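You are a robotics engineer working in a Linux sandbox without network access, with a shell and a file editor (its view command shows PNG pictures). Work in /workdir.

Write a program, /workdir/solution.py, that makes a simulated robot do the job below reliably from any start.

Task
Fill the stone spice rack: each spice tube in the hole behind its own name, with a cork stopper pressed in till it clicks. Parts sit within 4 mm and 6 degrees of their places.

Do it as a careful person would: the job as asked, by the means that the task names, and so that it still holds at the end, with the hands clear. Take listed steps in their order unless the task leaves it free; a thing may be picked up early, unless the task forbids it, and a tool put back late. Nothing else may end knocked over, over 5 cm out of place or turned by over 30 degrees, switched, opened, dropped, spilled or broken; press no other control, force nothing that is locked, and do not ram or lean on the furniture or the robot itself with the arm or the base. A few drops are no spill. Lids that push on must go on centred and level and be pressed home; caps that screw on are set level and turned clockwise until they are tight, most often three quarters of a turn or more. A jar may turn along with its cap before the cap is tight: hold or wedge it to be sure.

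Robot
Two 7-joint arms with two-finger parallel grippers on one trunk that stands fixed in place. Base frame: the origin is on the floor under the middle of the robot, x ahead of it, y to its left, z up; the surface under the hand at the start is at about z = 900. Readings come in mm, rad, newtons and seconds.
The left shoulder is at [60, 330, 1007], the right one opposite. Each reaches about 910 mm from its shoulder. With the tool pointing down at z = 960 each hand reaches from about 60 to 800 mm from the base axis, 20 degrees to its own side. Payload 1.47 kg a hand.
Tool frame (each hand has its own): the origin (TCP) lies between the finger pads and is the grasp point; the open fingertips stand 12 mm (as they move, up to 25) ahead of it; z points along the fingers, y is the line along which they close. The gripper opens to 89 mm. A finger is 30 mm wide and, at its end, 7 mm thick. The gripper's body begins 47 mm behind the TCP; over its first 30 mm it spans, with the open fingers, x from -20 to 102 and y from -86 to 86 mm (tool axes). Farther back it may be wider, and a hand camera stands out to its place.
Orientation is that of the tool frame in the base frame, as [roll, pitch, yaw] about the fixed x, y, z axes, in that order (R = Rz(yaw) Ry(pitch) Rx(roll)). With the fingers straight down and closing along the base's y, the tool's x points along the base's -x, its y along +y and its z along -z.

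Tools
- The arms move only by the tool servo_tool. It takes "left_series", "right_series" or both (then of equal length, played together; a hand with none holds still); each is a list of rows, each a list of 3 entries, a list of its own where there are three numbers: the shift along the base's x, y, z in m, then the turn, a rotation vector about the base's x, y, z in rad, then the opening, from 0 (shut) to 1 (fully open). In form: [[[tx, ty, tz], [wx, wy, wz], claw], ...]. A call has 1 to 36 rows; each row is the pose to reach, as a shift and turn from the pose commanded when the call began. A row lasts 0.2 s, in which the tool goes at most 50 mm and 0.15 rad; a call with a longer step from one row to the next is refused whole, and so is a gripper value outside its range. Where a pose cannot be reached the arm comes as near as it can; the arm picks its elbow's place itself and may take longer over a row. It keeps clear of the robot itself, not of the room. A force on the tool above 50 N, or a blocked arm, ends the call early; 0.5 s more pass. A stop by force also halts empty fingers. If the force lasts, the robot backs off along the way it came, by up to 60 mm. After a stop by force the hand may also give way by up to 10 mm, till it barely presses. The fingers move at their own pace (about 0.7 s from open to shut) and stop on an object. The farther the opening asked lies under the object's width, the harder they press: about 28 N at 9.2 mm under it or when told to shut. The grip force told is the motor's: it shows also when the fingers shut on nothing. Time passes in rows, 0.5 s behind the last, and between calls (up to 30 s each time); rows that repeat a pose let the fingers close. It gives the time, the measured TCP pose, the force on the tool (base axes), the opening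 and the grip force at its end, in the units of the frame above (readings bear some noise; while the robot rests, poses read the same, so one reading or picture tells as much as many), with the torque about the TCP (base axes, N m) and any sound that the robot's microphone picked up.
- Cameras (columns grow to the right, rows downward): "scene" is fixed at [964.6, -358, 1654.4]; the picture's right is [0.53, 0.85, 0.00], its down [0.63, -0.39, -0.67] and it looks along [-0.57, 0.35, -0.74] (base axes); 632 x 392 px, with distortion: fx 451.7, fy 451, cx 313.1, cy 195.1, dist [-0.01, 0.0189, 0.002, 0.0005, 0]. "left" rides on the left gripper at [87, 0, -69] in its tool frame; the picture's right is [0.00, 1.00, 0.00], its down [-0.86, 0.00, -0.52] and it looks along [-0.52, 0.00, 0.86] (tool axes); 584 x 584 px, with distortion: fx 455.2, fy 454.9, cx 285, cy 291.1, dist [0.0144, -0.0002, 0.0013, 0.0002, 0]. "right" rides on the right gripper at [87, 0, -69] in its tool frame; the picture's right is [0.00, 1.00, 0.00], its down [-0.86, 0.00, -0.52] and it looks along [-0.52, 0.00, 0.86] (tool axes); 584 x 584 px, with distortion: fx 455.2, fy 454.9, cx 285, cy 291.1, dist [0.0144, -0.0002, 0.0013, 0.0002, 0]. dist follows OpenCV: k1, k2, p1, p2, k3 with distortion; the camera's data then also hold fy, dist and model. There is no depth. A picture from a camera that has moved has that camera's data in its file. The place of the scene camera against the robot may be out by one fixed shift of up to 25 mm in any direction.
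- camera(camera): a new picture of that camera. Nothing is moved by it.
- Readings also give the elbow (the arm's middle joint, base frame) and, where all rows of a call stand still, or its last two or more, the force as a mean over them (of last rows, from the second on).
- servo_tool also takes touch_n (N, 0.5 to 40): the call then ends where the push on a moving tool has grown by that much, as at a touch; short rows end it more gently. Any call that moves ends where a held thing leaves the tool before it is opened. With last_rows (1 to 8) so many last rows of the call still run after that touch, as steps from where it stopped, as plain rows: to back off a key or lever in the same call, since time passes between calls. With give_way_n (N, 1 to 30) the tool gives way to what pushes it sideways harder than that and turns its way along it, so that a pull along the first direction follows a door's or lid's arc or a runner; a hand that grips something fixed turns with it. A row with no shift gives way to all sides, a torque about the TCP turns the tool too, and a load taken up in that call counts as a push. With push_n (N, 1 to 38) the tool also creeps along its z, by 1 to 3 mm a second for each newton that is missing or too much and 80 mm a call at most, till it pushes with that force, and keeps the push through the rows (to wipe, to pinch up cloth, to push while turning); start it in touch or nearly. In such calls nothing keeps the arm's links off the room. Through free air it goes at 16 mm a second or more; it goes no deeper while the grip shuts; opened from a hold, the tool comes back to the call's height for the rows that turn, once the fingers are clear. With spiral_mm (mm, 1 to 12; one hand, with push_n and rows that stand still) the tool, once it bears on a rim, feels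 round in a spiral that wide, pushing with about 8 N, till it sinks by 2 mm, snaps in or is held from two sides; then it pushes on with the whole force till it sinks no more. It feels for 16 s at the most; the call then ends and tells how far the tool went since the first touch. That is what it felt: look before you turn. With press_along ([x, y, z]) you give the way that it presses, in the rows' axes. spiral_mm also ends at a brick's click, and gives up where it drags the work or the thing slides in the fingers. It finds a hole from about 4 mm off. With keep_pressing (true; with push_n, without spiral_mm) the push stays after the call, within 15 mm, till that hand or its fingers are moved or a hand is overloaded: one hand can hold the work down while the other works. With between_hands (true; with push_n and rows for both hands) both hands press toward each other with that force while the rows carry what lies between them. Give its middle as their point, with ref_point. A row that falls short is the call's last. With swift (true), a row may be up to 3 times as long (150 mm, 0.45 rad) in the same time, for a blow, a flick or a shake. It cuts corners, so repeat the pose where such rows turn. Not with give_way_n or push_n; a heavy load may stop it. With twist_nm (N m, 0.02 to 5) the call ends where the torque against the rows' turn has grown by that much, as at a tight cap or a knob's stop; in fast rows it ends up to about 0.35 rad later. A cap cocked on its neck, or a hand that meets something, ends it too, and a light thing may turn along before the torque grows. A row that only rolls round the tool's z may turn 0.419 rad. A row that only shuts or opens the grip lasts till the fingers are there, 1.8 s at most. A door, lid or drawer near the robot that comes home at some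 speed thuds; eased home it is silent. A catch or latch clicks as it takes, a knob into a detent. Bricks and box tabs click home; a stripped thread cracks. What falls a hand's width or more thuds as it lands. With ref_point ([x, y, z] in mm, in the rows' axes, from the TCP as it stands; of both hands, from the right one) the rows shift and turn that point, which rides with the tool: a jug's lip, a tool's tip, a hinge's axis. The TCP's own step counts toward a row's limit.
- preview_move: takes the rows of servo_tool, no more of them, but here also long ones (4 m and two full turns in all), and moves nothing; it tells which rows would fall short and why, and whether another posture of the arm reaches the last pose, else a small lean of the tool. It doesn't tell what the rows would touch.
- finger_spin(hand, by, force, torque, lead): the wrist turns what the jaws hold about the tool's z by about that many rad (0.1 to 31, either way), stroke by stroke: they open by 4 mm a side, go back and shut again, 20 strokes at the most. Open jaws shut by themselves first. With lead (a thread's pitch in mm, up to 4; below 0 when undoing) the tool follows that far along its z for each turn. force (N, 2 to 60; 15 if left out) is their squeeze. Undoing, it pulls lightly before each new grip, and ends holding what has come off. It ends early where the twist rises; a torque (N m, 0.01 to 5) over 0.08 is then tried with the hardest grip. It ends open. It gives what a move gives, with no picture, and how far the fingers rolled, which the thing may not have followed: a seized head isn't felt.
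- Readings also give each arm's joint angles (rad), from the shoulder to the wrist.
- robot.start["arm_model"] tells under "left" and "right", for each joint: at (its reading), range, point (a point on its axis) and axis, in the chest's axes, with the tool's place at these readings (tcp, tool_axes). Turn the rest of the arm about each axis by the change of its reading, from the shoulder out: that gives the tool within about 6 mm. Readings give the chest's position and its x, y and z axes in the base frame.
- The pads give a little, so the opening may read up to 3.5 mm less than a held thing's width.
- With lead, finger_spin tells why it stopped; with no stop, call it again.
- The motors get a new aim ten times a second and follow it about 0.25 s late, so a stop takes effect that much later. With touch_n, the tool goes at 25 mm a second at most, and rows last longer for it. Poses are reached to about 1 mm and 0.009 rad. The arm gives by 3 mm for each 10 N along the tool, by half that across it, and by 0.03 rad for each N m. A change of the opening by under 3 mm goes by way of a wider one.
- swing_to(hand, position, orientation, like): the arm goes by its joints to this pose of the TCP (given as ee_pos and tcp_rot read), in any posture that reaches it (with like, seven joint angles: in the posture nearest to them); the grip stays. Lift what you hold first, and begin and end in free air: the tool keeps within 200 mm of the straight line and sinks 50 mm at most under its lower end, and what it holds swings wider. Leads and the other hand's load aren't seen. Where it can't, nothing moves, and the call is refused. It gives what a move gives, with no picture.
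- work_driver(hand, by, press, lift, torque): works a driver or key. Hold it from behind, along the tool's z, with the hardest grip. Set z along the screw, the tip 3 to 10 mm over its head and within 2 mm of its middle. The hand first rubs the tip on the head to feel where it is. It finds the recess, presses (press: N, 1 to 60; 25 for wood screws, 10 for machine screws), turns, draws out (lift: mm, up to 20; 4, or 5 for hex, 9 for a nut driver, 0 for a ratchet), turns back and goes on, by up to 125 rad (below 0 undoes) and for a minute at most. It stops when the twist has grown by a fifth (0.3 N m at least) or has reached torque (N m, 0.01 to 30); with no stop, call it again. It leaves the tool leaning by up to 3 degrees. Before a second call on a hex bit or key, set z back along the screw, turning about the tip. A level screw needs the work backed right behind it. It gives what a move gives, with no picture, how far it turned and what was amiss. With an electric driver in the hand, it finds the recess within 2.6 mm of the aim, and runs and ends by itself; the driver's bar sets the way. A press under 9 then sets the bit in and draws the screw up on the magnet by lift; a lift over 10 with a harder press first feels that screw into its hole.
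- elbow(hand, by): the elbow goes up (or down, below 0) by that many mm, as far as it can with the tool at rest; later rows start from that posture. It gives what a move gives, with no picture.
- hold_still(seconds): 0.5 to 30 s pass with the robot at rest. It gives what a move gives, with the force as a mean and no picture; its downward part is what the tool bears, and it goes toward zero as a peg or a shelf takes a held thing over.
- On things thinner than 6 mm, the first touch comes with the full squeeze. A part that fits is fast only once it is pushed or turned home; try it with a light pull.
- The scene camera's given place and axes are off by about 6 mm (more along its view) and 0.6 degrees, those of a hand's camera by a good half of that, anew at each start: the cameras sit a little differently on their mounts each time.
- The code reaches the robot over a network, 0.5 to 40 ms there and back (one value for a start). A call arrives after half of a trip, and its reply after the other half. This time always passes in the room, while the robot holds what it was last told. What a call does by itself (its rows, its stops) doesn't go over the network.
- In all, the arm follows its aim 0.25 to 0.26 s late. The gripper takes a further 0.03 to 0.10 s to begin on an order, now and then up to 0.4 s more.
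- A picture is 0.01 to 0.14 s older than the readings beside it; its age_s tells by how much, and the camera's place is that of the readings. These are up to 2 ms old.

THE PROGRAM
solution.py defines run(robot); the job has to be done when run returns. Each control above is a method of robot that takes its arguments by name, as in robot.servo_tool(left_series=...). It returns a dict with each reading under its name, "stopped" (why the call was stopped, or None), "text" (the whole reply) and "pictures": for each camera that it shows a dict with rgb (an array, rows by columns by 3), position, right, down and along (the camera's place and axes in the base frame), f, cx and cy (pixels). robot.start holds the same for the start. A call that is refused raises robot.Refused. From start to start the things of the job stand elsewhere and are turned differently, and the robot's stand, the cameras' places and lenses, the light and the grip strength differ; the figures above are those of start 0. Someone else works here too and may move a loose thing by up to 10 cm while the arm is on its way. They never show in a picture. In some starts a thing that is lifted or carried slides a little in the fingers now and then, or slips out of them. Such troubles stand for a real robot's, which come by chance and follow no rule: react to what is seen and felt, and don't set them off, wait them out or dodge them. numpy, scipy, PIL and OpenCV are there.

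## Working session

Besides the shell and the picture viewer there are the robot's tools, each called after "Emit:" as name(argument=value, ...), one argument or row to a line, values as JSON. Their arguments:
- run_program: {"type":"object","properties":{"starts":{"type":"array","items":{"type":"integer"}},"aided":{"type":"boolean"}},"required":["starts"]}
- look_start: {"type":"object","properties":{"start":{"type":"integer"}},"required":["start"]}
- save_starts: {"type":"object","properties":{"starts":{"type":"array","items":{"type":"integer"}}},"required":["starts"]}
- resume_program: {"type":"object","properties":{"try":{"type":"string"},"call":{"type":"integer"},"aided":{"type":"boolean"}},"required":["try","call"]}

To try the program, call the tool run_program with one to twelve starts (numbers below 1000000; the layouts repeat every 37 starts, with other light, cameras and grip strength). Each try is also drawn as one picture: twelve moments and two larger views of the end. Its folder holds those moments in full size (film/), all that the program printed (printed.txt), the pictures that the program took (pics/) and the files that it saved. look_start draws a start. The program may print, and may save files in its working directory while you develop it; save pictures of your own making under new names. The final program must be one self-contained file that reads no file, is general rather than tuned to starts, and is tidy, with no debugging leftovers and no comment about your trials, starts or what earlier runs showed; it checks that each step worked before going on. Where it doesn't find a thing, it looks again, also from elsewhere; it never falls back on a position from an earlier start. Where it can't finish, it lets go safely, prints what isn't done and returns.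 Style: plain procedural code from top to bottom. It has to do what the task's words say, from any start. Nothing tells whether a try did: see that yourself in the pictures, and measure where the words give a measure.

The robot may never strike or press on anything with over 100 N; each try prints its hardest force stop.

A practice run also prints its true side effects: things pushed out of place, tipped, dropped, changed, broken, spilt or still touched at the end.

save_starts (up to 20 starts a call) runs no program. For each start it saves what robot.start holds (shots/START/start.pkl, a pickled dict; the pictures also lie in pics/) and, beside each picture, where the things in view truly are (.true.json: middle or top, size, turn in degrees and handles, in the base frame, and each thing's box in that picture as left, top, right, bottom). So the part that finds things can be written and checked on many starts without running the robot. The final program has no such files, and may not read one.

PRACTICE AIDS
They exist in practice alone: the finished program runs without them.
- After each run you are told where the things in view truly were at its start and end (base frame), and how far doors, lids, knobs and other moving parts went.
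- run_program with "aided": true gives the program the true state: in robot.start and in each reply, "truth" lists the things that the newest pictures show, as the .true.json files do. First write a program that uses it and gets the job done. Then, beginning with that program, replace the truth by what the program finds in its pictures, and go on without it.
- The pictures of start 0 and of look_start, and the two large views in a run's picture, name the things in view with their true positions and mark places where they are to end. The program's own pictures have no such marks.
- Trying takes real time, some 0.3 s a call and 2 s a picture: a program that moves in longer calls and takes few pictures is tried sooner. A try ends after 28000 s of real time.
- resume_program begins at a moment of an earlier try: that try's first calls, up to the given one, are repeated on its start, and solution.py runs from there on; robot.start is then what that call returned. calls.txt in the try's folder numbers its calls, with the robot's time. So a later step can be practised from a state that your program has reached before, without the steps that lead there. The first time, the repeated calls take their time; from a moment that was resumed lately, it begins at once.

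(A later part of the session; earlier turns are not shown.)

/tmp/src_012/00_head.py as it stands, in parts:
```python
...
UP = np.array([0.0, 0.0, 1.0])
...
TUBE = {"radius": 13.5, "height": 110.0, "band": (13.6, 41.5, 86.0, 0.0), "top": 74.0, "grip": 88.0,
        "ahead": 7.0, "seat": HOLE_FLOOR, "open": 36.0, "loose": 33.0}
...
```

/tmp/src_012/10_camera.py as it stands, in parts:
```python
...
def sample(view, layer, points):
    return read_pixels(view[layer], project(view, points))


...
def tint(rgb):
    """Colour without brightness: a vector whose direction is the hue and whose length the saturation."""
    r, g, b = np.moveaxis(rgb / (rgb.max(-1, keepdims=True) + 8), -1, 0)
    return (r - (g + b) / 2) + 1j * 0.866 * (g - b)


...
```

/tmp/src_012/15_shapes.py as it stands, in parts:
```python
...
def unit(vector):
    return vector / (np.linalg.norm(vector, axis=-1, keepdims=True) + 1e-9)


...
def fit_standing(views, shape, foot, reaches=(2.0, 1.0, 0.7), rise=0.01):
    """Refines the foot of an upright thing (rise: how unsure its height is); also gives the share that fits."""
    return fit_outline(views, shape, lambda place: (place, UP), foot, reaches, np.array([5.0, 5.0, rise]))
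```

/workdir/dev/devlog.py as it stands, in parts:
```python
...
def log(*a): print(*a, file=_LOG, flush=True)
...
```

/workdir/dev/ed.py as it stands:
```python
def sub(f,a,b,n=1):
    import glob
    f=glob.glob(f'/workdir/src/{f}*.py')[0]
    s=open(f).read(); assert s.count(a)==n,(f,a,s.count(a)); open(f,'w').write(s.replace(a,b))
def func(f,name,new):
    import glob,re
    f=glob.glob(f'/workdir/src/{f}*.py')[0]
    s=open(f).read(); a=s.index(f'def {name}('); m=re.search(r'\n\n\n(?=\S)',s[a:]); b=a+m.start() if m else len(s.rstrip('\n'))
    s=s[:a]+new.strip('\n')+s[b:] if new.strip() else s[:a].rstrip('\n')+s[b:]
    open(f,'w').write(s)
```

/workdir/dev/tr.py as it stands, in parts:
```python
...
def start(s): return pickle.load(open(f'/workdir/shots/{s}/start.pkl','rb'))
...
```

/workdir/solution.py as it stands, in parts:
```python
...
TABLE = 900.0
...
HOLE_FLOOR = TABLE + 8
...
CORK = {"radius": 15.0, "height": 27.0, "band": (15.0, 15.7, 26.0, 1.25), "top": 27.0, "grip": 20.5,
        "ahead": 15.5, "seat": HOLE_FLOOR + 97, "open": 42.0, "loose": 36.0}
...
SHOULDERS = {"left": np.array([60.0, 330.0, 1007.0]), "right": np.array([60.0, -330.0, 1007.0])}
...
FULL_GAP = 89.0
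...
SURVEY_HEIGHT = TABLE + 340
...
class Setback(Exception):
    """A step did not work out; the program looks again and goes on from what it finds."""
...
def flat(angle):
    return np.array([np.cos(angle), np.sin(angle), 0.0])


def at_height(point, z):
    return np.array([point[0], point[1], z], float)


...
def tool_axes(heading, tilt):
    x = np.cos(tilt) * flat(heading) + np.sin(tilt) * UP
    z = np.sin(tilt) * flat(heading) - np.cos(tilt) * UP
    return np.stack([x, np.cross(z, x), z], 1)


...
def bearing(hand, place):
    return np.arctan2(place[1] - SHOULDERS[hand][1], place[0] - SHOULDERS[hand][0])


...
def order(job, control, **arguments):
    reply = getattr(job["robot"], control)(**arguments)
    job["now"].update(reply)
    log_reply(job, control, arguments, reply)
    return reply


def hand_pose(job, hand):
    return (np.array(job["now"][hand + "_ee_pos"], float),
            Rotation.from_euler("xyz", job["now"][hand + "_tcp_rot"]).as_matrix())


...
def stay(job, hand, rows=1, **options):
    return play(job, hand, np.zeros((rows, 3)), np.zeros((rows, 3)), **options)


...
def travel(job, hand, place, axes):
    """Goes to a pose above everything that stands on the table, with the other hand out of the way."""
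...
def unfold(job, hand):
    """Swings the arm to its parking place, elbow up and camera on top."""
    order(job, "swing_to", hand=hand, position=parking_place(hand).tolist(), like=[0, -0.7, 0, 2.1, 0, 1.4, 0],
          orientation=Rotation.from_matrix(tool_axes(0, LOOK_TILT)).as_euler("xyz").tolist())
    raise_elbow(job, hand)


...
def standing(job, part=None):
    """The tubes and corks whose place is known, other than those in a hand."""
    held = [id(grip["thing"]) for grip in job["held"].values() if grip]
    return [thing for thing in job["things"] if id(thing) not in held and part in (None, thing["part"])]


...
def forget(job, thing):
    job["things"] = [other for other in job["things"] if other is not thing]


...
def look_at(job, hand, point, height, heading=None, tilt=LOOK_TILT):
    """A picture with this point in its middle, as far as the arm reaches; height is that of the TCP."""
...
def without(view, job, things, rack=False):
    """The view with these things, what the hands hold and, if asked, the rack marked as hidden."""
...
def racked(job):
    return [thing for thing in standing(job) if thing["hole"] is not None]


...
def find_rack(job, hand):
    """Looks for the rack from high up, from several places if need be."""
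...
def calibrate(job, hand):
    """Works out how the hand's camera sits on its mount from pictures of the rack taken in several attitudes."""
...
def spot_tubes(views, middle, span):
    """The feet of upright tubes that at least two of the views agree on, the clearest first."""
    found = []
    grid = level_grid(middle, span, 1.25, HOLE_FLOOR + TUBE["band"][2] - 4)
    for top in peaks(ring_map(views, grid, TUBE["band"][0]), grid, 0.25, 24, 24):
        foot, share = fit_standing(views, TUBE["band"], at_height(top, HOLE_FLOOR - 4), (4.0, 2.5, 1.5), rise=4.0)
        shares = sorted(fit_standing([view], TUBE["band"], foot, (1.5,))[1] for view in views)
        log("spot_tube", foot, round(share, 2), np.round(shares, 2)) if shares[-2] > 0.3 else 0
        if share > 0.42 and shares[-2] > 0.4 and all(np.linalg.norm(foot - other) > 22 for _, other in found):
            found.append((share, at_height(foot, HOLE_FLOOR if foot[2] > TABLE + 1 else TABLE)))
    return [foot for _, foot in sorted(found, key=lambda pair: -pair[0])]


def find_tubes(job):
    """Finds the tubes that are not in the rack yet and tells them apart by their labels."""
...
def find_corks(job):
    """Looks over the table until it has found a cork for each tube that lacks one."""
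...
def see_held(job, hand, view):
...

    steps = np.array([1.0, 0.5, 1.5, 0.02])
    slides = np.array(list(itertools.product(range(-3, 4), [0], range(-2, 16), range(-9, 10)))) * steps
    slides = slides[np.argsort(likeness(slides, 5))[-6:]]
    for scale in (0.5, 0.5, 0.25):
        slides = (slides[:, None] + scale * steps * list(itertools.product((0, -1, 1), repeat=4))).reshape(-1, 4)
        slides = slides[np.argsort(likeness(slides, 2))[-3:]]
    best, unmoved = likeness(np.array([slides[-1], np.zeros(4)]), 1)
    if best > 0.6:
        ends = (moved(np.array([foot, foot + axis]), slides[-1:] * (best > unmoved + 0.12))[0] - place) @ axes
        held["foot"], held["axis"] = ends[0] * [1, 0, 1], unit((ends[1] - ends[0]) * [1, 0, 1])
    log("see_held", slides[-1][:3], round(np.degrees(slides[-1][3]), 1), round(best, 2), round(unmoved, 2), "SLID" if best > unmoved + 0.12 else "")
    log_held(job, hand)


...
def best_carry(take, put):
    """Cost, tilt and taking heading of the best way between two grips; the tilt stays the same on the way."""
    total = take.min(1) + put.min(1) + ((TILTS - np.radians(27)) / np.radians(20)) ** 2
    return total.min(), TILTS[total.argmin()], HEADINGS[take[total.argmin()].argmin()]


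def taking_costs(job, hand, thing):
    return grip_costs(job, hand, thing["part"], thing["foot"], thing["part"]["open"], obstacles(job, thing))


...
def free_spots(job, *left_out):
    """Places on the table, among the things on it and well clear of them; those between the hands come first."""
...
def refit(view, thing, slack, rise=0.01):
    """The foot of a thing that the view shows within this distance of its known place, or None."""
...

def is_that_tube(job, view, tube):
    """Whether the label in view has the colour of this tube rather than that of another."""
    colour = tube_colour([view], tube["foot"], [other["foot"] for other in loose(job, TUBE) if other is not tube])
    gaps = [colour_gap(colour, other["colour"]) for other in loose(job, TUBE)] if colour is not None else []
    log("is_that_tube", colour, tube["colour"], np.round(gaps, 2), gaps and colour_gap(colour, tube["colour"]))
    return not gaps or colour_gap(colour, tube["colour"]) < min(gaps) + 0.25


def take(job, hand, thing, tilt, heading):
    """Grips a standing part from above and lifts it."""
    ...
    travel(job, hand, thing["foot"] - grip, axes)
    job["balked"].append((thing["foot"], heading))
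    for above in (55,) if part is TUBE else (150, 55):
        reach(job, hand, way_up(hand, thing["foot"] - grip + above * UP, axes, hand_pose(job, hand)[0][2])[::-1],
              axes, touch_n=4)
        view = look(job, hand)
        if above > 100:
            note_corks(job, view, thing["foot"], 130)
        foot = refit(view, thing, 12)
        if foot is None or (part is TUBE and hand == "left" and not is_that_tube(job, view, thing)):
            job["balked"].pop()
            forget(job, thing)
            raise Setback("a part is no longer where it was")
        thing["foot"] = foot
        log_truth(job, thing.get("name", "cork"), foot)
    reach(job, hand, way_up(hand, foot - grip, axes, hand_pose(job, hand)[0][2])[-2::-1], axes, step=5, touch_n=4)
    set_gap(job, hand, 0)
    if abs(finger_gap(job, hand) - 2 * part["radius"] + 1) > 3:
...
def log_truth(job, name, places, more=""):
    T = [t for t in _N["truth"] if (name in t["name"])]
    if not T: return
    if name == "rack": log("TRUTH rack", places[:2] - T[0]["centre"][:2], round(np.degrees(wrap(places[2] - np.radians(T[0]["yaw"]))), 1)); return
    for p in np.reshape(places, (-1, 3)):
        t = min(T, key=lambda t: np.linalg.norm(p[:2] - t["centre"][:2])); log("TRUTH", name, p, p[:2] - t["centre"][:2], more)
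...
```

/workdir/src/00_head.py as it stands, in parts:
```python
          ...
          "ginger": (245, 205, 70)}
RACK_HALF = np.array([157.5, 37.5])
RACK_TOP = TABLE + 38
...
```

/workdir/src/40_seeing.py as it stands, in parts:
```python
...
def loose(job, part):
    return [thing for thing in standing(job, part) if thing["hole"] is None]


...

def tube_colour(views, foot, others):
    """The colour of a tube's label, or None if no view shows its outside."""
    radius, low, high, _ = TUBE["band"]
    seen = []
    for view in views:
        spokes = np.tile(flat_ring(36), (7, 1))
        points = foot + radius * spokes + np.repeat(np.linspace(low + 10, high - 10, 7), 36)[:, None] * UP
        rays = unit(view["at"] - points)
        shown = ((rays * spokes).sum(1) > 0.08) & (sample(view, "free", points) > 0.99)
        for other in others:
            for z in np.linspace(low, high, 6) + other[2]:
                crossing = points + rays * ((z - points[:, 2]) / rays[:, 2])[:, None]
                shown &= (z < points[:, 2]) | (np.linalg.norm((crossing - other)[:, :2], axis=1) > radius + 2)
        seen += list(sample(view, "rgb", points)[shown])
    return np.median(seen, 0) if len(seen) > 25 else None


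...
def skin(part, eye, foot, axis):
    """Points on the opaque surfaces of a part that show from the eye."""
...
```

```bash
cd /workdir && sed -n '155,262p' runs/012_start35/log.txt | grep '^  #\|plan\|putting\|SETB' | cut -c1-210 | sed 's/F \[[^]]*\]//'
```

```text
plan 5 allspice left 11.2 [ 13. -70.] [520. -80. 900.]
  #79 t109.9 servo r  [ 440.6 -312.5 1215. ] [-0.2 30.8]  g 32.9 el [ -72 -391 1267] q [ 0.4 -0.7 -0.2  2.1 -0.2  1.2  0.2] 
  #80 t112.8 servo l  [ 611.9  202.8 1090.4] [-69.8  13. ]  g 35.7 el [ 176  330 1282] q [-0.2  0.2  0.4  1.5  0.1  1.4 -1. ] 
  #81 t114.9 servo l {'touch_n': 4} [ 613.6  206.3 1059.2] [-70.2  13.2]  g 35.7 el [ 171  330 1282] q [-0.2  0.2  0.4  1.6  0.1  1.3 -1.1] 
  #83 t118.3 servo l {'touch_n': 4} [ 610.9  206.6 1000.8] [-69.9  12.7]  g 35.7 el [ 175  334 1283] q [-0.2  0.2  0.4  1.7  0.1  1.1 -1.1] 
  #84 t119.2 servo l  [ 610.8  206.6 1000.8] [-69.9  12.7]  g 26.7 el [ 175  334 1283] q [-0.2  0.2  0.4  1.7  0.1  1.1 -1.1] 
  #86 t121.1 servo l  [ 611.1  205.1 1140.9] [-69.9  12.6]  g 26.7 el [ 188  329 1275] q [-0.1  0.3  0.4  1.3  0.1  1.5 -1. ] 
putting 0.0 [ 12.72 -42.  ]
  #87 t123.3 servo l  [ 517.8  -76.2 1138.6] [-42.3  13. ]  g 26.7 el [ 188  253 1263] q [ 0.4  0.4  0.5  1.2 -0.2  1.4  0.1] 
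  #88 t128.2 servo l {'touch_n': 4} [ 517.5  -78.7 1038.7] [-41.8  12.6]  g 26.7 el [ 179  262 1273] q [ 0.3  0.3  0.5  1.5 -0.2  1.1  0.1] 
  #90 t131.1 servo l {'touch_n': 4} [ 517.8  -77.  1003.9] [-41.8  12.6]  g 26.7 el [ 182  263 1269] q [ 0.3  0.3  0.5  1.6 -0.2  1.   0.1] 
  #91 t133.1 servo l {'touch_n': 3} [516.9 -76.9 992.7] [-41.8  12.7]  g 26.7 el [ 188  260 1270] q [ 0.3  0.3  0.5  1.6 -0.2  1.   0.1] ["stopped in row 7 (left hand): the force on the tool ch
  #92 t134.0 servo l  [516.9 -76.9 992.7] [-41.8  12.7]  g 32.6 el [ 188  260 1270] q [ 0.3  0.3  0.5  1.6 -0.2  1.   0.1] 
  #93 t135.4 servo l  [ 516.3  -76.6 1088.2] [-41.9  12.6]  g 32.6 el [ 178  264 1272] q [ 0.4  0.3  0.5  1.4 -0.2  1.2  0.1] 
plan 5 allspice left 4.0 [ 55. -42.] None
  #94 t138.2 servo l  [ 515.1  -76.1 1091.8] [-42.1  55.3]  g 35.7 el [  85  298 1301] q [ 0.3 -0.1  0.5  2.2  0.2  0.  -0.2] 
  #95 t140.9 servo l {'touch_n': 4} [ 515.3  -75.4 1047. ] [-42.1  54.8]  g 35.7 el [ 102  291 1298] q [ 0.3  0.   0.4  2.3  0.2 -0.1 -0.2] 
  #97 t144.1 servo l {'touch_n': 4} [515.6 -75.2 991.5] [-42.1  55.1]  g 35.7 el [ 133  274 1291] q [ 0.6  0.1  0.1  2.3  0.  -0.3 -0.1] 
  #98 t145.1 servo l  [515.8 -75.2 991.8] [-42.1  55.2]  g 26.7 el [ 133  274 1291] q [ 0.6  0.1  0.1  2.3  0.  -0.3 -0.1] 
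  #100 t147.1 servo l  [ 514.8  -74.3 1139.8] [-42.1  55.1]  g 26.7 el [  72  312 1306] q [ 0.5 -0.1  0.2  2.1  0.1  0.1 -0.1] 
putting 2.2 [ 55.18 -70.  ]
  #101 t148.7 servo l  [ 657.1    5.5 1140.2] [-70.   55.3]  g 26.7 el [ 181  283 1276] q [ 0.4  0.3 -0.1  1.5  1.   0.9 -1.4] 
  #102 t149.4 servo l  [ 657.1    5.4 1140.1] [-70.   55.2]  g 26.7 el [ 181  283 1276] q [ 0.4  0.3 -0.1  1.5  1.   0.9 -1.4] 
  #104 t151.4 servo l  [ 706.  -151.4 1141.1] [-70.   55.1]  g 26.7 el [ 263  206 1179] q [ 0.6  0.8 -0.1  0.8  0.8  0.9 -1. ] 
  #105 t156.0 servo l {'touch_n': 4} [ 727.5 -161.  1046.8] [-70.   55.1]  g 26.7 el [ 280  193 1150] q [ 0.6  0.9 -0.1  0.9  1.   0.8 -1.2] 
  #107 t157.7 servo l {'touch_n': 4} [ 728.6 -161.2 1035.9] [-70.   55.1]  g 26.7 el [ 286  193 1154] q [ 0.6  0.9 -0.1  0.9  1.   0.8 -1.2] 
  #108 t161.8 servo l {'touch_n': 3} [ 728.2 -161.2  999.6] [-70.   55.1]  g 26.7 el [ 283  191 1147] q [ 0.6  0.9 -0.1  1.   1.   0.7 -1.3] ["stopped in row 17 (left hand): the force on the to
  #109 t162.7 servo l  [ 728.2 -161.1  999.5] [-70.   55.1]  g 32.5 el [ 283  191 1147] q [ 0.6  0.9 -0.1  1.   1.   0.7 -1.3] 
  #110 t164.1 servo l  [ 723.3 -159.7 1090.3] [-69.9  55. ]  g 32.5 el [ 282  194 1155] q [ 0.6  0.9 -0.1  0.8  0.9  0.8 -1.1] 
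  #111 t165.6 servo l  [ 640.5 -136.  1091.2] [-69.8  31.4]  g 32.5 el [ 241  192 1200] q [ 0.7  0.7 -0.3  0.9  0.6  1.2 -0.8] 
  #112 t166.4 servo l  [ 641.1 -136.  1090.5] [-69.9  31.3]  g 32.5 el [ 241  192 1200] q [ 0.7  0.7 -0.3  0.9  0.6  1.2 -0.8] 
plan 4 orange peel left 5.0 [49.  2.] None
  #114 t170.3 servo l  [ 547.   134.  1089.6] [ 2.  49.2]  g 35.8 el [  44  372 1303] q [ 0.8 -0.3 -0.3  2.3 -1.   0.6  1.2] 
  #115 t172.4 servo l {'touch_n': 4} [ 546.9  134.7 1054.9] [ 2.  48.7]  g 35.8 el [  49  361 1304] q [ 0.8 -0.3 -0.3  2.3 -1.1  0.5  1.3] 
  #117 t175.5 servo l {'touch_n': 4} [ 546.3  136.  1001.2] [ 2.1 49. ]  g 35.8 el [  64  344 1306] q [ 0.7 -0.2 -0.3  2.4 -1.3  0.4  1.5] 
  #118 t176.5 servo l  [ 546.3  135.9 1001.3] [ 2.1 49. ]  g 26.5 el [  64  344 1306] q [ 0.7 -0.2 -0.3  2.4 -1.3  0.4  1.5] 
  #120 t178.3 servo l  [ 548.3  136.4 1139.3] [ 2.1 48.9]  g 26.5 el [  43  382 1298] q [ 0.9 -0.3 -0.3  2.2 -0.9  0.7  1.1] 
putting 1.7 [ 48.99 -70.  ]
  #121 t181.3 servo l  [ 661.    11.1 1139.9] [-69.9  49.1]  g 26.5 el [ 236  382 1242] q [ 2.6 -0.6 -1.9  1.5  0.1  0.8 -0.9] 
  #122 t182.0 servo l  [ 660.7   11.  1140.2] [-69.9  49.1]  g 26.5 el [ 234  382 1244] q [ 2.6 -0.6 -1.9  1.5  0.1  0.8 -0.9] 
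  #124 t184.1 servo l  [ 703.7 -101.5 1141.2] [-70.1  49. ]  g 26.5 el [ 320  298 1148] q [ 3.1 -1.  -1.8  0.9 -0.7  1.  -0.5] ['left hand out of reach, approached as far as the arm can: row 3 
  #125 t184.9 servo l  [ 703.4 -103.5 1140.4] [-70.1  49. ]  g 26.5 el [ 329  300 1136] q [ 3.1 -1.1 -1.6  0.9 -0.8  1.  -0.4] ['left hand out of reach, approached as far as the arm can: row 1
  #126 t185.7 servo l  [ 703.4 -104.3 1140.2] [-70.1  49. ]  g 26.5 el [ 328  297 1136] q [ 3.1 -1.1 -1.6  0.9 -0.8  1.  -0.4] ['left hand out of reach, approached as far as the arm can: row 1 
SETBACK the left hand was held up on its way
  #127 t187.8 servo l  [ 591.    -8.8 1238.4] [-32.1  48.8]  g 26.5 el [ 185  395 1269] q [ 2.3 -0.5 -1.4  1.6 -0.9  0.8  0.5] 
  #128 t189.0 elbow l {'by': 150} [ 592.2   -7.8 1238.6] [-32.1  49.3]  g 26.5 el [ 141  357 1292] q [ 2.1 -0.2 -1.4  1.7 -0.5  0.7  0.3] ['left hand out of reach, approached as far as the arm
  #129 t189.7 servo l  [ 591.5   -8.8 1238.6] [-32.2  49.3]  g 26.5 el [ 141  357 1292] q [ 2.1 -0.2 -1.4  1.7 -0.5  0.7  0.3] 
putting 0.0 [ 48.99 -34.  ]
  #131 t192.6 servo l  [ 513.6    3.1 1140.3] [-34.   48.6]  g 26.5 el [ 110  421 1283] q [ 1.7 -0.4 -0.9  2.2 -0.8  0.5  0.6] 
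  #132 t198.1 servo l {'touch_n': 4} [ 515.5    3.5 1036.6] [-34.   49.1]  g 26.5 el [ 102  362 1299] q [ 1.5 -0.2 -1.   2.3 -0.9  0.1  0.8] 
  #134 t200.5 servo l {'touch_n': 4} [ 517.2    2.5 1005.5] [-34.1  49.3]  g 26.5 el [ 103  328 1301] q [ 1.5 -0.1 -1.   2.4 -1.  -0.   0.8] 
  #135 t202.6 servo l {'touch_n': 3} [517.1   2.  993. ] [-34.1  49.3]  g 26.5 el [ 106  313 1300] q [ 1.5 -0.  -1.   2.4 -1.  -0.1  0.9] ["stopped in row 7 (left hand): the force on the tool
  #136 t203.6 servo l  [516.4   2.4 993. ] [-34.1  49.3]  g 32.8 el [ 108  316 1298] q [ 1.5 -0.  -1.   2.4 -1.  -0.1  0.9] 
  #137 t204.9 servo l  [ 516.2    2.  1089.1] [-34.1  49.3]  g 32.8 el [ 101  390 1294] q [ 1.6 -0.3 -0.9  2.3 -0.8  0.3  0.6] 
  #138 t207.0 servo l  [ 539.   204.2 1191.4] [-14.9  30.8]  g 32.8 el [  81  463 1272] q [ 1.4 -0.6 -0.8  1.9 -0.6  1.1  0.4] 
  #139 t208.4 elbow l {'by': 150} [ 539.3  203.5 1190.7] [-14.9  30.8]  g 32.8 el [  33  384 1298] q [ 0.8 -0.4 -0.4  1.9 -0.2  1.   0.2] ['left hand out of reach, approached as far as the ar
```

```bash
cd /workdir && cat dev/ed.py && cat > /tmp/e1.py <<'E'
exec(open('/workdir/dev/ed.py').read())
sub('00','''RACK_HALF =''','''# How the tubes look beside wood of brightness 215: the label on the tube's side, and the spice from above.
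LOOKS = {"cinnamon": [(95, 50, 15), (125, 75, 55)], "cloves": [(130, 35, 20), (80, 60, 45)],
         "star anise": [(70, 25, 75), (100, 65, 50)], "cardamom": [(40, 70, 25), (125, 125, 70)],
         "orange peel": [(135, 60, 10), (195, 110, 55)], "allspice": [(35, 55, 90), (85, 70, 55)],
         "ginger": [(145, 105, 10), (165, 135, 80)]}
RACK_HALF =''')
func('40','tube_colour','''def wood_colour(view):
    rgb = view["rgb"][::4, ::4][view["free"][::4, ::4] > 0.99]
    warm = (np.abs(tint(rgb)) > 0.2) & (np.abs(np.angle(tint(rgb)) - 0.4) < 0.4)
    return np.median(rgb[warm] if warm.sum() > 200 else rgb, 0)


def name_costs(view, foot, others, names):
    """For each name, how badly it fits the label and the spice of the tube that stands here among the others."""
    points = skin(TUBE, view["at"], foot, UP)
    rays, spokes = unit(view["at"] - points), (points - foot) * [1, 1, 0]
    shown = sample(view, "free", points) > 0.99
    for other in others:
        for z in other[2] + np.linspace(0, TUBE["height"], 12):
            crossing = points + rays * ((z - points[:, 2]) / rays[:, 2])[:, None]
            shown &= (z < points[:, 2]) | (np.linalg.norm((crossing - other)[:, :2], axis=1) > TUBE["radius"] + 2)
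    label = shown & ((rays * spokes).sum(1) > 1.4) & (np.abs(points[:, 2] - foot[2] - 63) < 17) \\
        & (np.linalg.norm(spokes, axis=1) > 13)
    spice = shown & (np.linalg.norm(spokes, axis=1) < 10)
    costs = np.zeros(len(names))
    for k, (patch, percentile, spread) in enumerate([(label, 50, (0.11, 0.06, 0.25)), (spice, 70, (0.16, 0.1, 0.2))]):
        if patch.sum() > 20 + 40 * k:
            seen = np.percentile(sample(view, "rgb", points[patch]), percentile, axis=0)
            wanted = np.array([LOOKS[name][k] for name in names], float)
            hue, shade = tint(seen) - tint(wanted), np.log((seen.max() + 1) / wood_colour(view).max() * 215 / wanted.max(1))
            costs += 4 * np.log1p(((np.c_[hue.real, hue.imag, shade] / spread) ** 2).sum(1) / 4)
    return costs


def name_tubes(job, views, feet, names):
    """A name for each of these tubes, and how much worse the next best choice of names would fit."""
    costs = np.zeros((len(feet), len(names)))
    for row, foot in zip(costs, feet):
        for view in views:
            if fit_standing([view], TUBE["band"], foot, (1.5,))[1] > 0.35:
                row += name_costs(view, foot, [other for other in feet if other is not foot], names)
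        for tube in loose(job, TUBE):
            row[names.index(tube["name"])] -= 10 * (np.linalg.norm(tube["foot"] - foot) < 3)
    rows, best = linear_sum_assignment(costs)
    rivals = [costs + 1e3 * np.outer(rows == row, np.arange(len(names)) == best[row]) for row in rows]
    margin = min(rival[linear_sum_assignment(rival)].sum() for rival in rivals) - costs[rows, best].sum()
    return [names[k] for k in best], margin
''')
E
python /tmp/e1.py; grep -n "def " src/40_seeing.py
```

```text
def sub(f,a,b,n=1):
    import glob
    f=glob.glob(f'/workdir/src/{f}*.py')[0]
    s=open(f).read(); assert s.count(a)==n,(f,a,s.count(a)); open(f,'w').write(s.replace(a,b))
def func(f,name,new):
    import glob,re
    f=glob.glob(f'/workdir/src/{f}*.py')[0]
    s=open(f).read(); a=s.index(f'def {name}('); m=re.search(r'\n\n\n(?=\S)',s[a:]); b=a+m.start() if m else len(s.rstrip('\n'))
    s=s[:a]+new.strip('\n')+s[b:] if new.strip() else s[:a].rstrip('\n')+s[b:]
    open(f,'w').write(s)
4:def standing(job, part=None):
10:def loose(job, part):
14:def in_hole(job, part, hole):
18:def forget(job, thing):
22:def set_rack(job, pose):
29:def look(job, hand):
35:def look_at(job, hand, point, height, heading=None, tilt=LOOK_TILT):
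45:def without(view, job, things, rack=False):
59:def racked(job):
63:def empty_holes(job):
67:def labels_agree(view, pose, names):
76:def check_rack(job, view, trust=0.0):
87:def shows_rack(job, view):
93:def settle_rack(job, view, rough):
114:def find_rack(job, hand):
128:def calibrate(job, hand):
156:def wood_colour(view):
162:def name_costs(view, foot, others, names):
184:def name_tubes(job, views, feet, names):
199:def spot_tubes(views, middle, span):
212:def find_tubes(job):
233:def woody(view, points):
239:def spot_corks(job, view, middle, span):
252:def note_corks(job, view, middle, span):
265:def note_pots(job, views):
276:def find_corks(job):
291:def held_pose(job, hand):
297:def skin(part, eye, foot, axis):
309:def detail(view):
315:def note_hold(job, hand, thing, view):
327:def see_held(job, hand, view):
334:    def moved(points, slides):
338:    def likeness(slides, every):
```

```bash
cd /workdir && python - <<'E'
import json
for t in json.load(open('/workdir/shots/0/pics/000_scene.true.json')): print(t)
E
cat dev/build.py; cat runs/012_start21/log.txt | grep -n 'SETBACK\|DROP'; grep -l DROP runs/*/log.txt
```

```text
time_s
things
import sys,glob,re
src='\n\n'.join(open(f).read().rstrip('\n')+'\n' for f in sorted(glob.glob('/workdir/src/*.py')))
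if 'final' in sys.argv:
    src='\n'.join(l for l in src.split('\n') if not re.match(r'\s*log(_\w+)?\(',l)).replace(' + DEV_MISS()','')
else:
    src+=open('/workdir/dev/devlog.py').read()+'\n'.join(a for a in sys.argv[1:] if '=' in a)+'\n'
compile(src,'solution.py','exec'); open('/workdir/solution.py','w').write(src); print(src.count('\n'),'lines')
654:SETBACK the fingers did not close on the part
```

```bash
cd /workdir && cat runs/01[12]_*/log.txt | grep '^spot_tube' | tr -d '[]' | awk '{print $4,$5,$(NF-1)}' | python -c "
import sys,numpy as np
a=np.array([[float(x) for x in l.split()] for l in sys.stdin]); print(len(a))
np.set_printoptions(suppress=True,precision=2,linewidth=200)
g=a[(a[:,1]>0.42)&(a[:,2]>0.4)]; print(len(g)); print(np.percentile(g,[0,1,5,25,50,75,95,99,100],axis=0))
print(g[(g[:,1]<0.6)|(np.abs(g[:,0]-908)>3)])
print('rejected'); print(a[~((a[:,1]>0.42)&(a[:,2]>0.4))][:40])
"; python - <<'E'
import json
for t in json.load(open('/workdir/shots/0/pics/000_scene.true.json'))['things']: print(t)
E
```

```text
372
295
[[852.69   0.43   0.43]
 [857.01   0.46   0.44]
 [905.84   0.52   0.54]
 [906.75   0.65   0.63]
 [907.26   0.71   0.69]
 [907.62   0.78   0.78]
 [908.3    0.85   0.84]
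 [910.33   0.87   0.88]
 [921.2    0.91   0.9 ]]
[[852.69   0.73   0.65]
 [911.17   0.46   0.43]
 [855.47   0.48   0.47]
 [861.57   0.57   0.56]
 [893.37   0.44   0.44]
 [915.98   0.51   0.5 ]
 [901.46   0.63   0.67]
 [910.28   0.5    0.47]
 [909.02   0.54   0.57]
 [908.07   0.47   0.46]
 [909.27   0.52   0.56]
 [907.35   0.57   0.65]
 [853.42   0.52   0.55]
 [857.11   0.51   0.47]
 [862.69   0.49   0.59]
 [908.54   0.51   0.59]
 [906.98   0.55   0.67]
 [907.74   0.57   0.53]
 [907.97   0.58   0.56]
 [904.28   0.65   0.7 ]
 [907.59   0.59   0.69]
 [906.46   0.57   0.56]
 [909.06   0.56   0.44]
 [906.01   0.56   0.56]
 [908.28   0.53   0.62]
 [906.74   0.54   0.58]
 [908.14   0.44   0.48]
 [907.32   0.51   0.53]
 [906.27   0.59   0.62]
 [906.7    0.59   0.67]
 [906.4    0.52   0.69]
 [907.22   0.43   0.56]
 [906.15   0.55   0.57]
 [907.86   0.57   0.58]
 [898.75   0.81   0.78]
 [899.47   0.86   0.79]
 [907.15   0.57   0.49]
 [909.11   0.59   0.62]
 [921.2    0.46   0.44]
 [907.99   0.53   0.62]
 [907.38   0.48   0.51]
 [907.62   0.51   0.52]
 [907.85   0.59   0.59]]
rejected
[[894.06   0.39   0.33]
 [906.85   0.25   0.31]
 [879.75   0.28   0.31]
 [894.88   0.29   0.33]
 [901.32   0.4    0.42]
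 [900.1    0.32   0.33]
 [899.97   0.49   0.4 ]
 [855.93   0.5    0.32]
 [911.01   0.45   0.38]
 [899.76   0.31   0.32]
 [906.76   0.48   0.3 ]
 [901.04   0.49   0.37]
 [887.1    0.39   0.39]
 [919.38   0.37   0.34]
 [907.8    0.46   0.37]
 [903.75   0.37   0.35]
 [906.21   0.4    0.41]
 [908.6    0.37   0.33]
 [914.42   0.3    0.34]
 [918.7    0.32   0.34]
 [909.93   0.33   0.36]
 [851.13   0.41   0.41]
 [907.21   0.4    0.37]
 [906.66   0.26   0.32]
 [904.84   0.22   0.32]
 [886.51   0.34   0.45]
 [913.28   0.25   0.31]
 [904.26   0.35   0.31]
 [886.5    0.29   0.36]
 [904.7    0.24   0.33]
 [856.78   0.56   0.32]
 [912.15   0.28   0.33]
 [896.34   0.32   0.44]
 [921.43   0.38   0.35]
 [864.45   0.43   0.37]
 [898.58   0.2    0.33]
 [911.34   0.4    0.32]
 [911.43   0.38   0.32]
 [886.79   0.35   0.44]
 [859.86   0.52   0.37]]
{'name': 'stone spice rack', 'centre': [518.0, 7.0, 919.0], 'size': [315.0, 75.0, 38.0], 'yaw': -162.0, 'tilt': 0, 'foot_top_z': [900.0, 938.0], 'box': [282, 175, 431, 288]}
{'name': 'cinnamon tube', 'centre': [491.0, 252.0, 963.0], 'size': [27.0, 27.0, 110.0], 'yaw': -114.0, 'tilt': 0, 'foot_top_z': [908.0, 1018.0], 'box': [430, 137, 451, 175]}
{'name': 'cloves tube', 'centre': [547.0, 229.0, 963.0], 'size': [27.0, 27.0, 110.0], 'yaw': -89.0, 'tilt': 0, 'foot_top_z': [908.0, 1018.0], 'box': [439, 156, 462, 196]}
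{'name': 'star anise tube', 'centre': [490.0, 300.0, 963.0], 'size': [27.0, 27.0, 110.0], 'yaw': -64.0, 'tilt': 0, 'foot_top_z': [908.0, 1018.0], 'box': [445, 129, 468, 166]}
{'name': 'cardamom tube', 'centre': [546.0, 325.0, 963.0], 'size': [27.0, 27.0, 110.0], 'yaw': -114.0, 'tilt': 0, 'foot_top_z': [908.0, 1018.0], 'box': [471, 140, 496, 178]}
{'name': 'orange peel tube', 'centre': [491.0, 204.0, 963.0], 'size': [27.0, 27.0, 110.0], 'yaw': -89.0, 'tilt': 0, 'foot_top_z': [908.0, 1018.0], 'box': [413, 145, 434, 184]}
{'name': 'allspice tube', 'centre': [546.0, 277.0, 963.0], 'size': [27.0, 27.0, 110.0], 'yaw': -64.0, 'tilt': 0, 'foot_top_z': [908.0, 1018.0], 'box': [456, 148, 479, 187]}
{'name': 'ginger tube', 'centre': [548.0, 181.0, 963.0], 'size': [27.0, 27.0, 110.0], 'yaw': -114.0, 'tilt': 0, 'foot_top_z': [908.0, 1018.0], 'box': [421, 165, 444, 205]}
{'name': 'cork stopper', 'centre': [391.0, -132.0, 913.0], 'size': [30.0, 30.0, 27.0], 'yaw': -53.0, 'tilt': 0, 'foot_top_z': [900.0, 927.0], 'box': [254, 206, 269, 223]}
{'name': 'cork stopper', 'centre': [377.0, -273.0, 913.0], 'size': [30.0, 30.0, 27.0], 'yaw': -99.0, 'tilt': 0, 'foot_top_z': [900.0, 927.0], 'box': [188, 229, 204, 246]}
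{'name': 'cork stopper', 'centre': [483.0, -411.0, 913.0], 'size': [30.0, 30.0, 27.0], 'yaw': -56.0, 'tilt': 0, 'foot_top_z': [900.0, 927.0], 'box': [133, 303, 153, 322]}
{'name': 'cork stopper', 'centre': [487.0, -254.0, 913.0], 'size': [30.0, 30.0, 27.0], 'yaw': -78.0, 'tilt': 0, 'foot_top_z': [900.0, 927.0], 'box': [219, 264, 236, 284]}
{'name': 'cork stopper', 'centre': [374.0, -327.0, 913.0], 'size': [30.0, 30.0, 27.0], 'yaw': -109.0, 'tilt': 0, 'foot_top_z': [900.0, 927.0], 'box': [160, 239, 177, 257]}
{'name': 'cork stopper', 'centre': [572.0, -199.0, 913.0], 'size': [30.0, 30.0, 27.0], 'yaw': -69.0, 'tilt': 0, 'foot_top_z': [900.0, 927.0], 'box': [267, 285, 284, 304]}
{'name': 'cork stopper', 'centre': [615.0, -276.0, 913.0], 'size': [30.0, 30.0, 27.0], 'yaw': -114.0, 'tilt': 0, 'foot_top_z': [900.0, 927.0], 'box': [237, 325, 256, 346]}
{'name': 'tube carrier', 'centre': [519.0, 253.0, 915.0], 'size': [190.0, 100.0, 30.0], 'yaw': -89.0, 'tilt': 0, 'foot_top_z': [900.0, 930.0], 'box': [395, 152, 492, 219]}
```

```bash
cd /workdir && cat > /tmp/e2.py <<'E'
exec(open('/workdir/dev/ed.py').read())
sub('40','''        if share > 0.42 and shares[-2] > 0.4 and all(np.linalg.norm(foot - other) > 22 for _, other in found):
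            found.append((share, at_height(foot, HOLE_FLOOR if foot[2] > TABLE + 1 else TABLE)))''',
'''        if share > 0.42 and shares[-2] > 0.4 and TABLE - 4 < foot[2] < HOLE_FLOOR + 4 \\
                and all(np.linalg.norm(foot - other) > 22 for _, other in found):
            found.append((share, at_height(foot, HOLE_FLOOR if foot[2] > TABLE + 3 else TABLE)))''')
func('40','find_tubes','''def find_tubes(job):
    """Finds the upright tubes that are not in the rack yet, and looks until it can tell them apart."""
    names = [name for name in job["names"] if all(thing.get("name") != name for thing in racked(job))]
    middle = np.mean([thing["foot"] for thing in loose(job, TUBE)] or [(550, 250, 0)], 0)
    views, feet, found, margin = [], [], [], 0
    for shift in ((0, 30), (-60, -70), (70, -40), (-80, 40), (40, -150), (130, 40), (-120, -120), (0, -280)):
        view = look_at(job, "left", at_height(middle[:2] + shift, TABLE), SURVEY_HEIGHT - 50)
        views.append(without(view, job, racked(job), rack=True))
        fresh = spot_tubes(views[-3:], middle, 280) if len(views) > 1 else []
        feet = (fresh + [foot for foot in feet if all(np.linalg.norm(foot - new) > 22 for new in fresh)])[:len(names)]
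        if feet:
            found, margin = name_tubes(job, views, feet, names)
            middle = np.mean(feet, 0)
        log("find_tubes", len(feet), len(names), margin)
        if len(feet) == len(names) and margin > 12:
            break
    if feet and margin < 3:
        raise Setback("the tubes can't be told apart")
    job["things"] = racked(job) + loose(job, CORK)
    for name, foot in zip(found, feet):
        job["things"].append({"part": TUBE, "name": name, "foot": foot, "hole": None})
        log_truth(job, name + " tube", foot)
    job["sockets"] = [foot for foot in feet if foot[2] > TABLE] + job["sockets"][:7]
''')
func('60','is_that_tube','''def is_that_tube(job, view, tube):
    """Whether the label and the spice in view may be those of this tube."""
    names = [other["name"] for other in standing(job, TUBE)]
    costs = name_costs(view, tube["foot"], [other["foot"] for other in standing(job, TUBE) if other is not tube], names)
    log("is_that_tube", costs[names.index(tube["name"])] - costs.min())
    return costs[names.index(tube["name"])] < costs.min() + 9
''')
sub('60','''        foot = refit(view, thing, 12)
        if foot is None or (part is TUBE and hand == "left" and not is_that_tube(job, view, thing)):''','''        foot = refit(view, thing, 6 if part is TUBE else 12)
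        if foot is None or (part is TUBE and not is_that_tube(job, view, thing)):''')
sub('40','''slides[-1:] * (best > unmoved + 0.12))''','''slides[-1:] * slid)''')
sub('40','''    if best > 0.6:
''','''    slid = best > unmoved + (0.12 if best > 0.95 else 0.3)
    if best > 0.6:
''')
sub('40','''"SLID" if best > unmoved + 0.12 else ""''','''"SLID" if slid else ""''')
E
python /tmp/e2.py; cat runs/012_*/log.txt | grep 'SLID' | awk '{print $(NF-2),$(NF-1)}' | sort -n | head -20 | tr '\n' ';'
cat > dev/dropexp.py <<'E'

def _run(robot):
    job = {"robot": robot, "now": dict(robot.start), "working": None, "clicked": False,
           "gap": dict.fromkeys(SHOULDERS, FULL_GAP), "held": dict.fromkeys(SHOULDERS),
           "mount": dict.fromkeys(SHOULDERS, np.zeros(6)), "rack": None, "names": None, "things": [],
           "sockets": [], "pots": [], "extent": np.zeros((0, 2)), "balked": [], "surveyed": False, "unsure": False}
    for hand in ("right", "left"): unfold(job, hand)
    find_rack(job, "left")
    for hand in ("right", "left"): calibrate(job, hand)
    find_tubes(job); find_corks(job)
    rng = np.random.default_rng(int(robot.start["left_ee_pos"][0] * 10))
    spots = free_spots(job)
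    for k, part in enumerate((CORK, CORK, CORK, CORK, CORK, TUBE, TUBE)):
        try:
            opts = [(taking_costs(job, h, t), h, t) for t in loose(job, part) for h in SHOULDERS]
            c, hand, thing = min(opts, key=lambda o: o[0].min())
            _, tilt, heading = best_carry(c, 0 * c)
            take(job, hand, thing, tilt, heading)
            p, R = hand_pose(job, hand)
            if part is TUBE:
                s = spots[k - 5]; R = tool_axes(bearing(hand, s), tilt); travel(job, hand, s, R); p, R = hand_pose(job, hand)
            d = flat(rng.uniform(0, 7)) * rng.uniform(0, 25) + UP * rng.uniform(0, 20)
            rows = [[(d * (i + 1) / 1000).tolist(), [0, 0, 0], 0.0 if i < 1 else 0.5] for i in range(4)]
            order(job, "servo_tool", **{hand + "_series": rows})
            job["gap"][hand] = 44.5; job["held"][hand] = None; forget(job, thing); stay(job, hand); stay(job, hand)
            log("DROPPED", k, p)
        except (Setback, robot.Refused) as e: log("dev", e)
    for hand, spots in (("left", ((560, 170), (520, 0))), ("right", ((600, -290), (470, -270), (600, -60)))):
        job["gap"][hand] = 42
        for s in spots: look_at(job, hand, at_height(s, TABLE), SURVEY_HEIGHT); log("SURVEY")
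    T = [t for t in _N["truth"] if t["name"].endswith(("tube", "stopper")) and t["tilt"] > 5 and t["centre"][2] > 890]
    for t in T:
        log("DROP", t["name"], t["centre"], t["yaw"], t["tilt"], t["size"])
        for h in (150, 190):
            try: look_at(job, "right", np.array(t["centre"], float), TABLE + h + 40, tilt=np.radians(31 if h == 150 else 10)); log("CLOSE")
            except Exception as e: log("dev", e)
E
python dev/build.py && cat dev/dropexp.py >> solution.py
```

```text
0.82 0.67;0.83 0.68;0.83 0.69;0.96 0.83;0.97 0.39;1.1 0.43;1.21 0.47;1.21 0.52;1.23 0.83;1.23 1.04;1.24 0.58;1.27 1.13;1.29 0.56;1.3 1.11;1.3 1.18;1.35 1.16;1.39 1.26;1.41 0.93;1.44 0.99;1.45 0.61;1452 lines
```

Emit:
run_program(
  starts=[40,46,50,57],
  aided=true,
)

```text
start 40: the program ran to its end; ended at 220 s after 172 calls; force stops 0; side effects: sr stopper0 on the floor; sr stopper2 on the floor; sr stopper6 on the floor; picture: runs/013_start40/film.png
truly, at the start (base frame, mm): stone spice rack middle [619.0, 90.0, 919.0], turned 14.0 degrees; cinnamon tube middle [505.0, 407.0, 963.0], turned -124.0 degrees; cloves tube middle [557.0, 374.0, 963.0], turned -99.0 degrees; star anise tube middle [513.0, 454.0, 963.0], turned -74.0 degrees; cardamom tube middle [572.0, 469.0, 963.0], turned -124.0 degrees; orange peel tube middle [498.0, 359.0, 963.0], turned -99.0 degrees; allspice tube middle [564.0, 422.0, 963.0], turned -74.0 degrees; ginger tube middle [549.0, 327.0, 963.0], turned -124.0 degrees; cork stopper middle [478.0, -68.0, 913.0], turned -102.0 degrees; cork stopper middle [557.0, -67.0, 913.0], turned -82.0 degrees; cork stopper middle [498.0, -184.0, 913.0], turned -121.0 degrees; cork stopper middle [587.0, -121.0, 913.0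], turned -80.0 degrees; cork stopper middle [700.0, -216.0, 913.0], turned -80.0 degrees; cork stopper middle [717.0, -119.0, 913.0], turned -123.0 degrees; cork stopper middle [615.0, -211.0, 913.0], turned -61.0 degrees; tube carrier middle [533.0, 402.0, 915.0], turned -99.0 degrees
truly, at the end (base frame, mm): stone spice rack middle [619.0, 90.0, 919.0], turned 14.0 degrees; star anise tube middle [553.0, -25.0, 914.0], turned 12.0 degrees; cardamom tube middle [487.0, 180.0, 955.0], turned 156.0 degrees; orange peel tube middle [498.0, 359.0, 963.0], turned -99.0 degrees; ginger tube middle [549.0, 327.0, 963.0], turned -124.0 degrees; cork stopper middle [157.0, -283.0, 14.0], turned -77.0 degrees; cork stopper middle [616.0, 8.0, 913.0], turned 19.0 degrees; cork stopper middle [587.0, -121.0, 913.0], turned -80.0 degrees; cork stopper middle [700.0, -216.0, 913.0], turned -80.0 degrees; cork stopper middle [576.0, -151.0, 913.0], turned -151.0 degrees; tube carrier middle [533.0, 402.0, 915.0], turned -99.0 degrees; steel stock pot middle [1004.0, -77.0, 976.0], turned 0.0 degrees
solution.py:1469: RuntimeWarning: invalid value encountered in multiply
  _, tilt, heading = best_carry(c, 0 * c)

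start 46: the program ran to its end; ended at 253 s after 210 calls; force stops 0; side effects: none; picture: runs/013_start46/film.png
truly, at the start (base frame, mm): stone spice rack middle [532.0, 34.0, 919.0], turned 42.0 degrees; cinnamon tube middle [480.0, 314.0, 963.0], turned -110.0 degrees; cloves tube middle [538.0, 295.0, 963.0], turned -85.0 degrees; star anise tube middle [476.0, 362.0, 963.0], turned -60.0 degrees; cardamom tube middle [530.0, 391.0, 963.0], turned -110.0 degrees; orange peel tube middle [484.0, 267.0, 963.0], turned -85.0 degrees; allspice tube middle [534.0, 343.0, 963.0], turned -60.0 degrees; ginger tube middle [542.0, 248.0, 963.0], turned -110.0 degrees; cork stopper middle [421.0, -157.0, 913.0], turned -110.0 degrees; cork stopper middle [397.0, -212.0, 913.0], turned -88.0 degrees; cork stopper middle [458.0, -343.0, 913.0], turned -59.0 degrees; cork stopper middle [487.0, -180.0, 913.0], turned -120.0 degrees; cork stopper middle [484.0, -245.0, 913.0], turned -100.0 degrees; cork stopper middle [669.0, -164.0, 913.0], turned -78.0 degrees; cork stopper middle [588.0, -278.0, 913.0], turned -58.0 degrees; tube carrier middle [508.0, 317.0, 915.0], turned -85.0 degrees
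truly, at the end (base frame, mm): stone spice rack middle [532.0, 34.0, 919.0], turned 42.0 degrees; cinnamon tube middle [480.0, 314.0, 963.0], turned -110.0 degrees; cloves tube middle [538.0, 295.0, 963.0], turned -85.0 degrees; star anise tube middle [476.0, 362.0, 963.0], turned -60.0 degrees; cardamom tube middle [551.0, -62.0, 914.0], turned 102.0 degrees; orange peel tube middle [484.0, 267.0, 963.0], turned -85.0 degrees; allspice tube middle [534.0, 343.0, 963.0], turned -60.0 degrees; ginger tube middle [334.0, 153.0, 913.0], turned -128.0 degrees; cork stopper middle [394.0, -113.0, 913.0], turned 138.0 degrees; cork stopper middle [458.0, -343.0, 913.0], turned -59.0 degrees; cork stopper middle [512.0, -120.0, 914.0], turned -65.0 degrees; cork stopper middle [490.0, -247.0, 914.0], turned -112.0 degrees; cork stopper middle [615.0, -265.0, 913.0], turned 17.0 degrees; cork stopper middle [586.0, -279.0, 913.0], turned -57.0 degrees; steel stock pot middle [670.0, -453.0, 976.0], turned 0.0 degrees; tube carrier middle [508.0, 317.0, 915.0], turned -85.0 degrees
solution.py:1469: RuntimeWarning: invalid value encountered in multiply
  _, tilt, heading = best_carry(c, 0 * c)

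start 50: the program ran to its end; ended at 249 s after 201 calls; force stops 0; side effects: none; picture: runs/013_start50/film.png
truly, at the start (base frame, mm): stone spice rack middle [616.0, -17.0, 919.0], turned -23.0 degrees; cinnamon tube middle [515.0, 242.0, 963.0], turned -89.0 degrees; cloves tube middle [576.0, 245.0, 963.0], turned -64.0 degrees; star anise tube middle [494.0, 285.0, 963.0], turned -39.0 degrees; cardamom tube middle [533.0, 331.0, 963.0], turned -89.0 degrees; orange peel tube middle [537.0, 199.0, 963.0], turned -64.0 degrees; allspice tube middle [555.0, 288.0, 963.0], turned -39.0 degrees; ginger tube middle [597.0, 202.0, 963.0], turned -89.0 degrees; cork stopper middle [537.0, -157.0, 913.0], turned -77.0 degrees; cork stopper middle [608.0, -254.0, 913.0], turned -113.0 degrees; cork stopper middle [526.0, -442.0, 913.0], turned 109.0 degrees; cork stopper middle [515.0, -294.0, 913.0], turned 172.0 degrees; cork stopper middle [581.0, -410.0, 913.0], turned -120.0 degrees; cork stopper middle [749.0, -218.0, 913.0], turned -139.0 degrees; cork stopper middle [694.0, -363.0, 913.0], turned -84.0 degrees; tube carrier middle [540.0, 254.0, 915.0], turned -64.0 degrees
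truly, at the end (base frame, mm): stone spice rack middle [616.0, -17.0, 919.0], turned -23.0 degrees; cinnamon tube middle [515.0, 242.0, 963.0], turned -89.0 degrees; cloves tube middle [576.0, 245.0, 963.0], turned -64.0 degrees; star anise tube middle [494.0, 285.0, 963.0], turned -39.0 degrees; cardamom tube middle [533.0, 331.0, 963.0], turned -89.0 degrees; orange peel tube middle [891.0, 194.0, 914.0], turned -2.0 degrees; allspice tube middle [554.0, 288.0, 963.0], turned -39.0 degrees; ginger tube middle [606.0, -95.0, 914.0], turned -92.0 degrees; cork stopper middle [537.0, -154.0, 913.0], turned -76.0 degrees; cork stopper middle [608.0, -254.0, 913.0], turned -113.0 degrees; cork stopper middle [542.0, -183.0, 913.0], turned 86.0 degrees; cork stopper middle [581.0, -410.0, 913.0], turned -120.0 degrees; cork stopper middle [729.0, -234.0, 914.0], turned -86.0 degrees; steel stock pot middle [770.0, -553.0, 976.0], turned 0.0 degrees; tube carrier middle [540.0, 254.0, 915.0], turned -64.0 degrees; steel stock pot middle [1004.0, -227.0, 976.0], turned 0.0 degrees
solution.py:1469: RuntimeWarning: invalid value encountered in multiply
  _, tilt, heading = best_carry(c, 0 * c)

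start 57: the program ran to its end; ended at 232 s after 176 calls; force stops 0; side effects: sr stopper3 on the floor; picture: runs/013_start57/film.png
truly, at the start (base frame, mm): stone spice rack middle [609.0, 60.0, 919.0], turned -50.0 degrees; cinnamon tube middle [642.0, 342.0, 963.0], turned -119.0 degrees; cloves tube middle [696.0, 314.0, 963.0], turned -94.0 degrees; star anise tube middle [645.0, 390.0, 963.0], turned -69.0 degrees; cardamom tube middle [703.0, 410.0, 963.0], turned -119.0 degrees; orange peel tube middle [638.0, 294.0, 963.0], turned -94.0 degrees; allspice tube middle [699.0, 362.0, 963.0], turned -69.0 degrees; ginger tube middle [692.0, 266.0, 963.0], turned -119.0 degrees; cork stopper middle [492.0, -120.0, 913.0], turned -76.0 degrees; cork stopper middle [477.0, -211.0, 913.0], turned -161.0 degrees; cork stopper middle [532.0, -258.0, 913.0], turned -63.0 degrees; cork stopper middle [593.0, -164.0, 913.0], turned -69.0 degrees; cork stopper middle [718.0, -164.0, 913.0], turned -121.0 degrees; cork stopper middle [645.0, -149.0, 913.0], turned -80.0 degrees; cork stopper middle [676.0, -245.0, 913.0], turned -74.0 degrees
truly, at the end (base frame, mm): stone spice rack middle [609.0, 60.0, 919.0], turned -50.0 degrees; cinnamon tube middle [642.0, 342.0, 963.0], turned -119.0 degrees; cloves tube middle [696.0, 314.0, 963.0], turned -94.0 degrees; star anise tube middle [645.0, 390.0, 963.0], turned -69.0 degrees; cardamom tube middle [703.0, 410.0, 963.0], turned -119.0 degrees; orange peel tube middle [467.0, -26.0, 913.0], turned 84.0 degrees; allspice tube middle [699.0, 362.0, 963.0], turned -69.0 degrees; ginger tube middle [506.0, 2.0, 955.0], turned -91.0 degrees; cork stopper middle [562.0, -67.0, 913.0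], turned -8.0 degrees; cork stopper middle [476.0, -210.0, 913.0], turned -155.0 degrees; cork stopper middle [517.0, -224.0, 913.0], turned 94.0 degrees; cork stopper middle [683.0, -173.0, 913.0], turned -120.0 degrees; cork stopper middle [647.0, -148.0, 913.0], turned -63.0 degrees; cork stopper middle [676.0, -245.0, 913.0], turned -74.0 degrees; steel stock pot middle [770.0, -403.0, 976.0], turned 0.0 degrees; tube carrier middle [670.0, 340.0, 915.0], turned -94.0 degrees
solution.py:1469: RuntimeWarning: invalid value encountered in multiply
  _, tilt, heading = best_carry(c, 0 * c)
```

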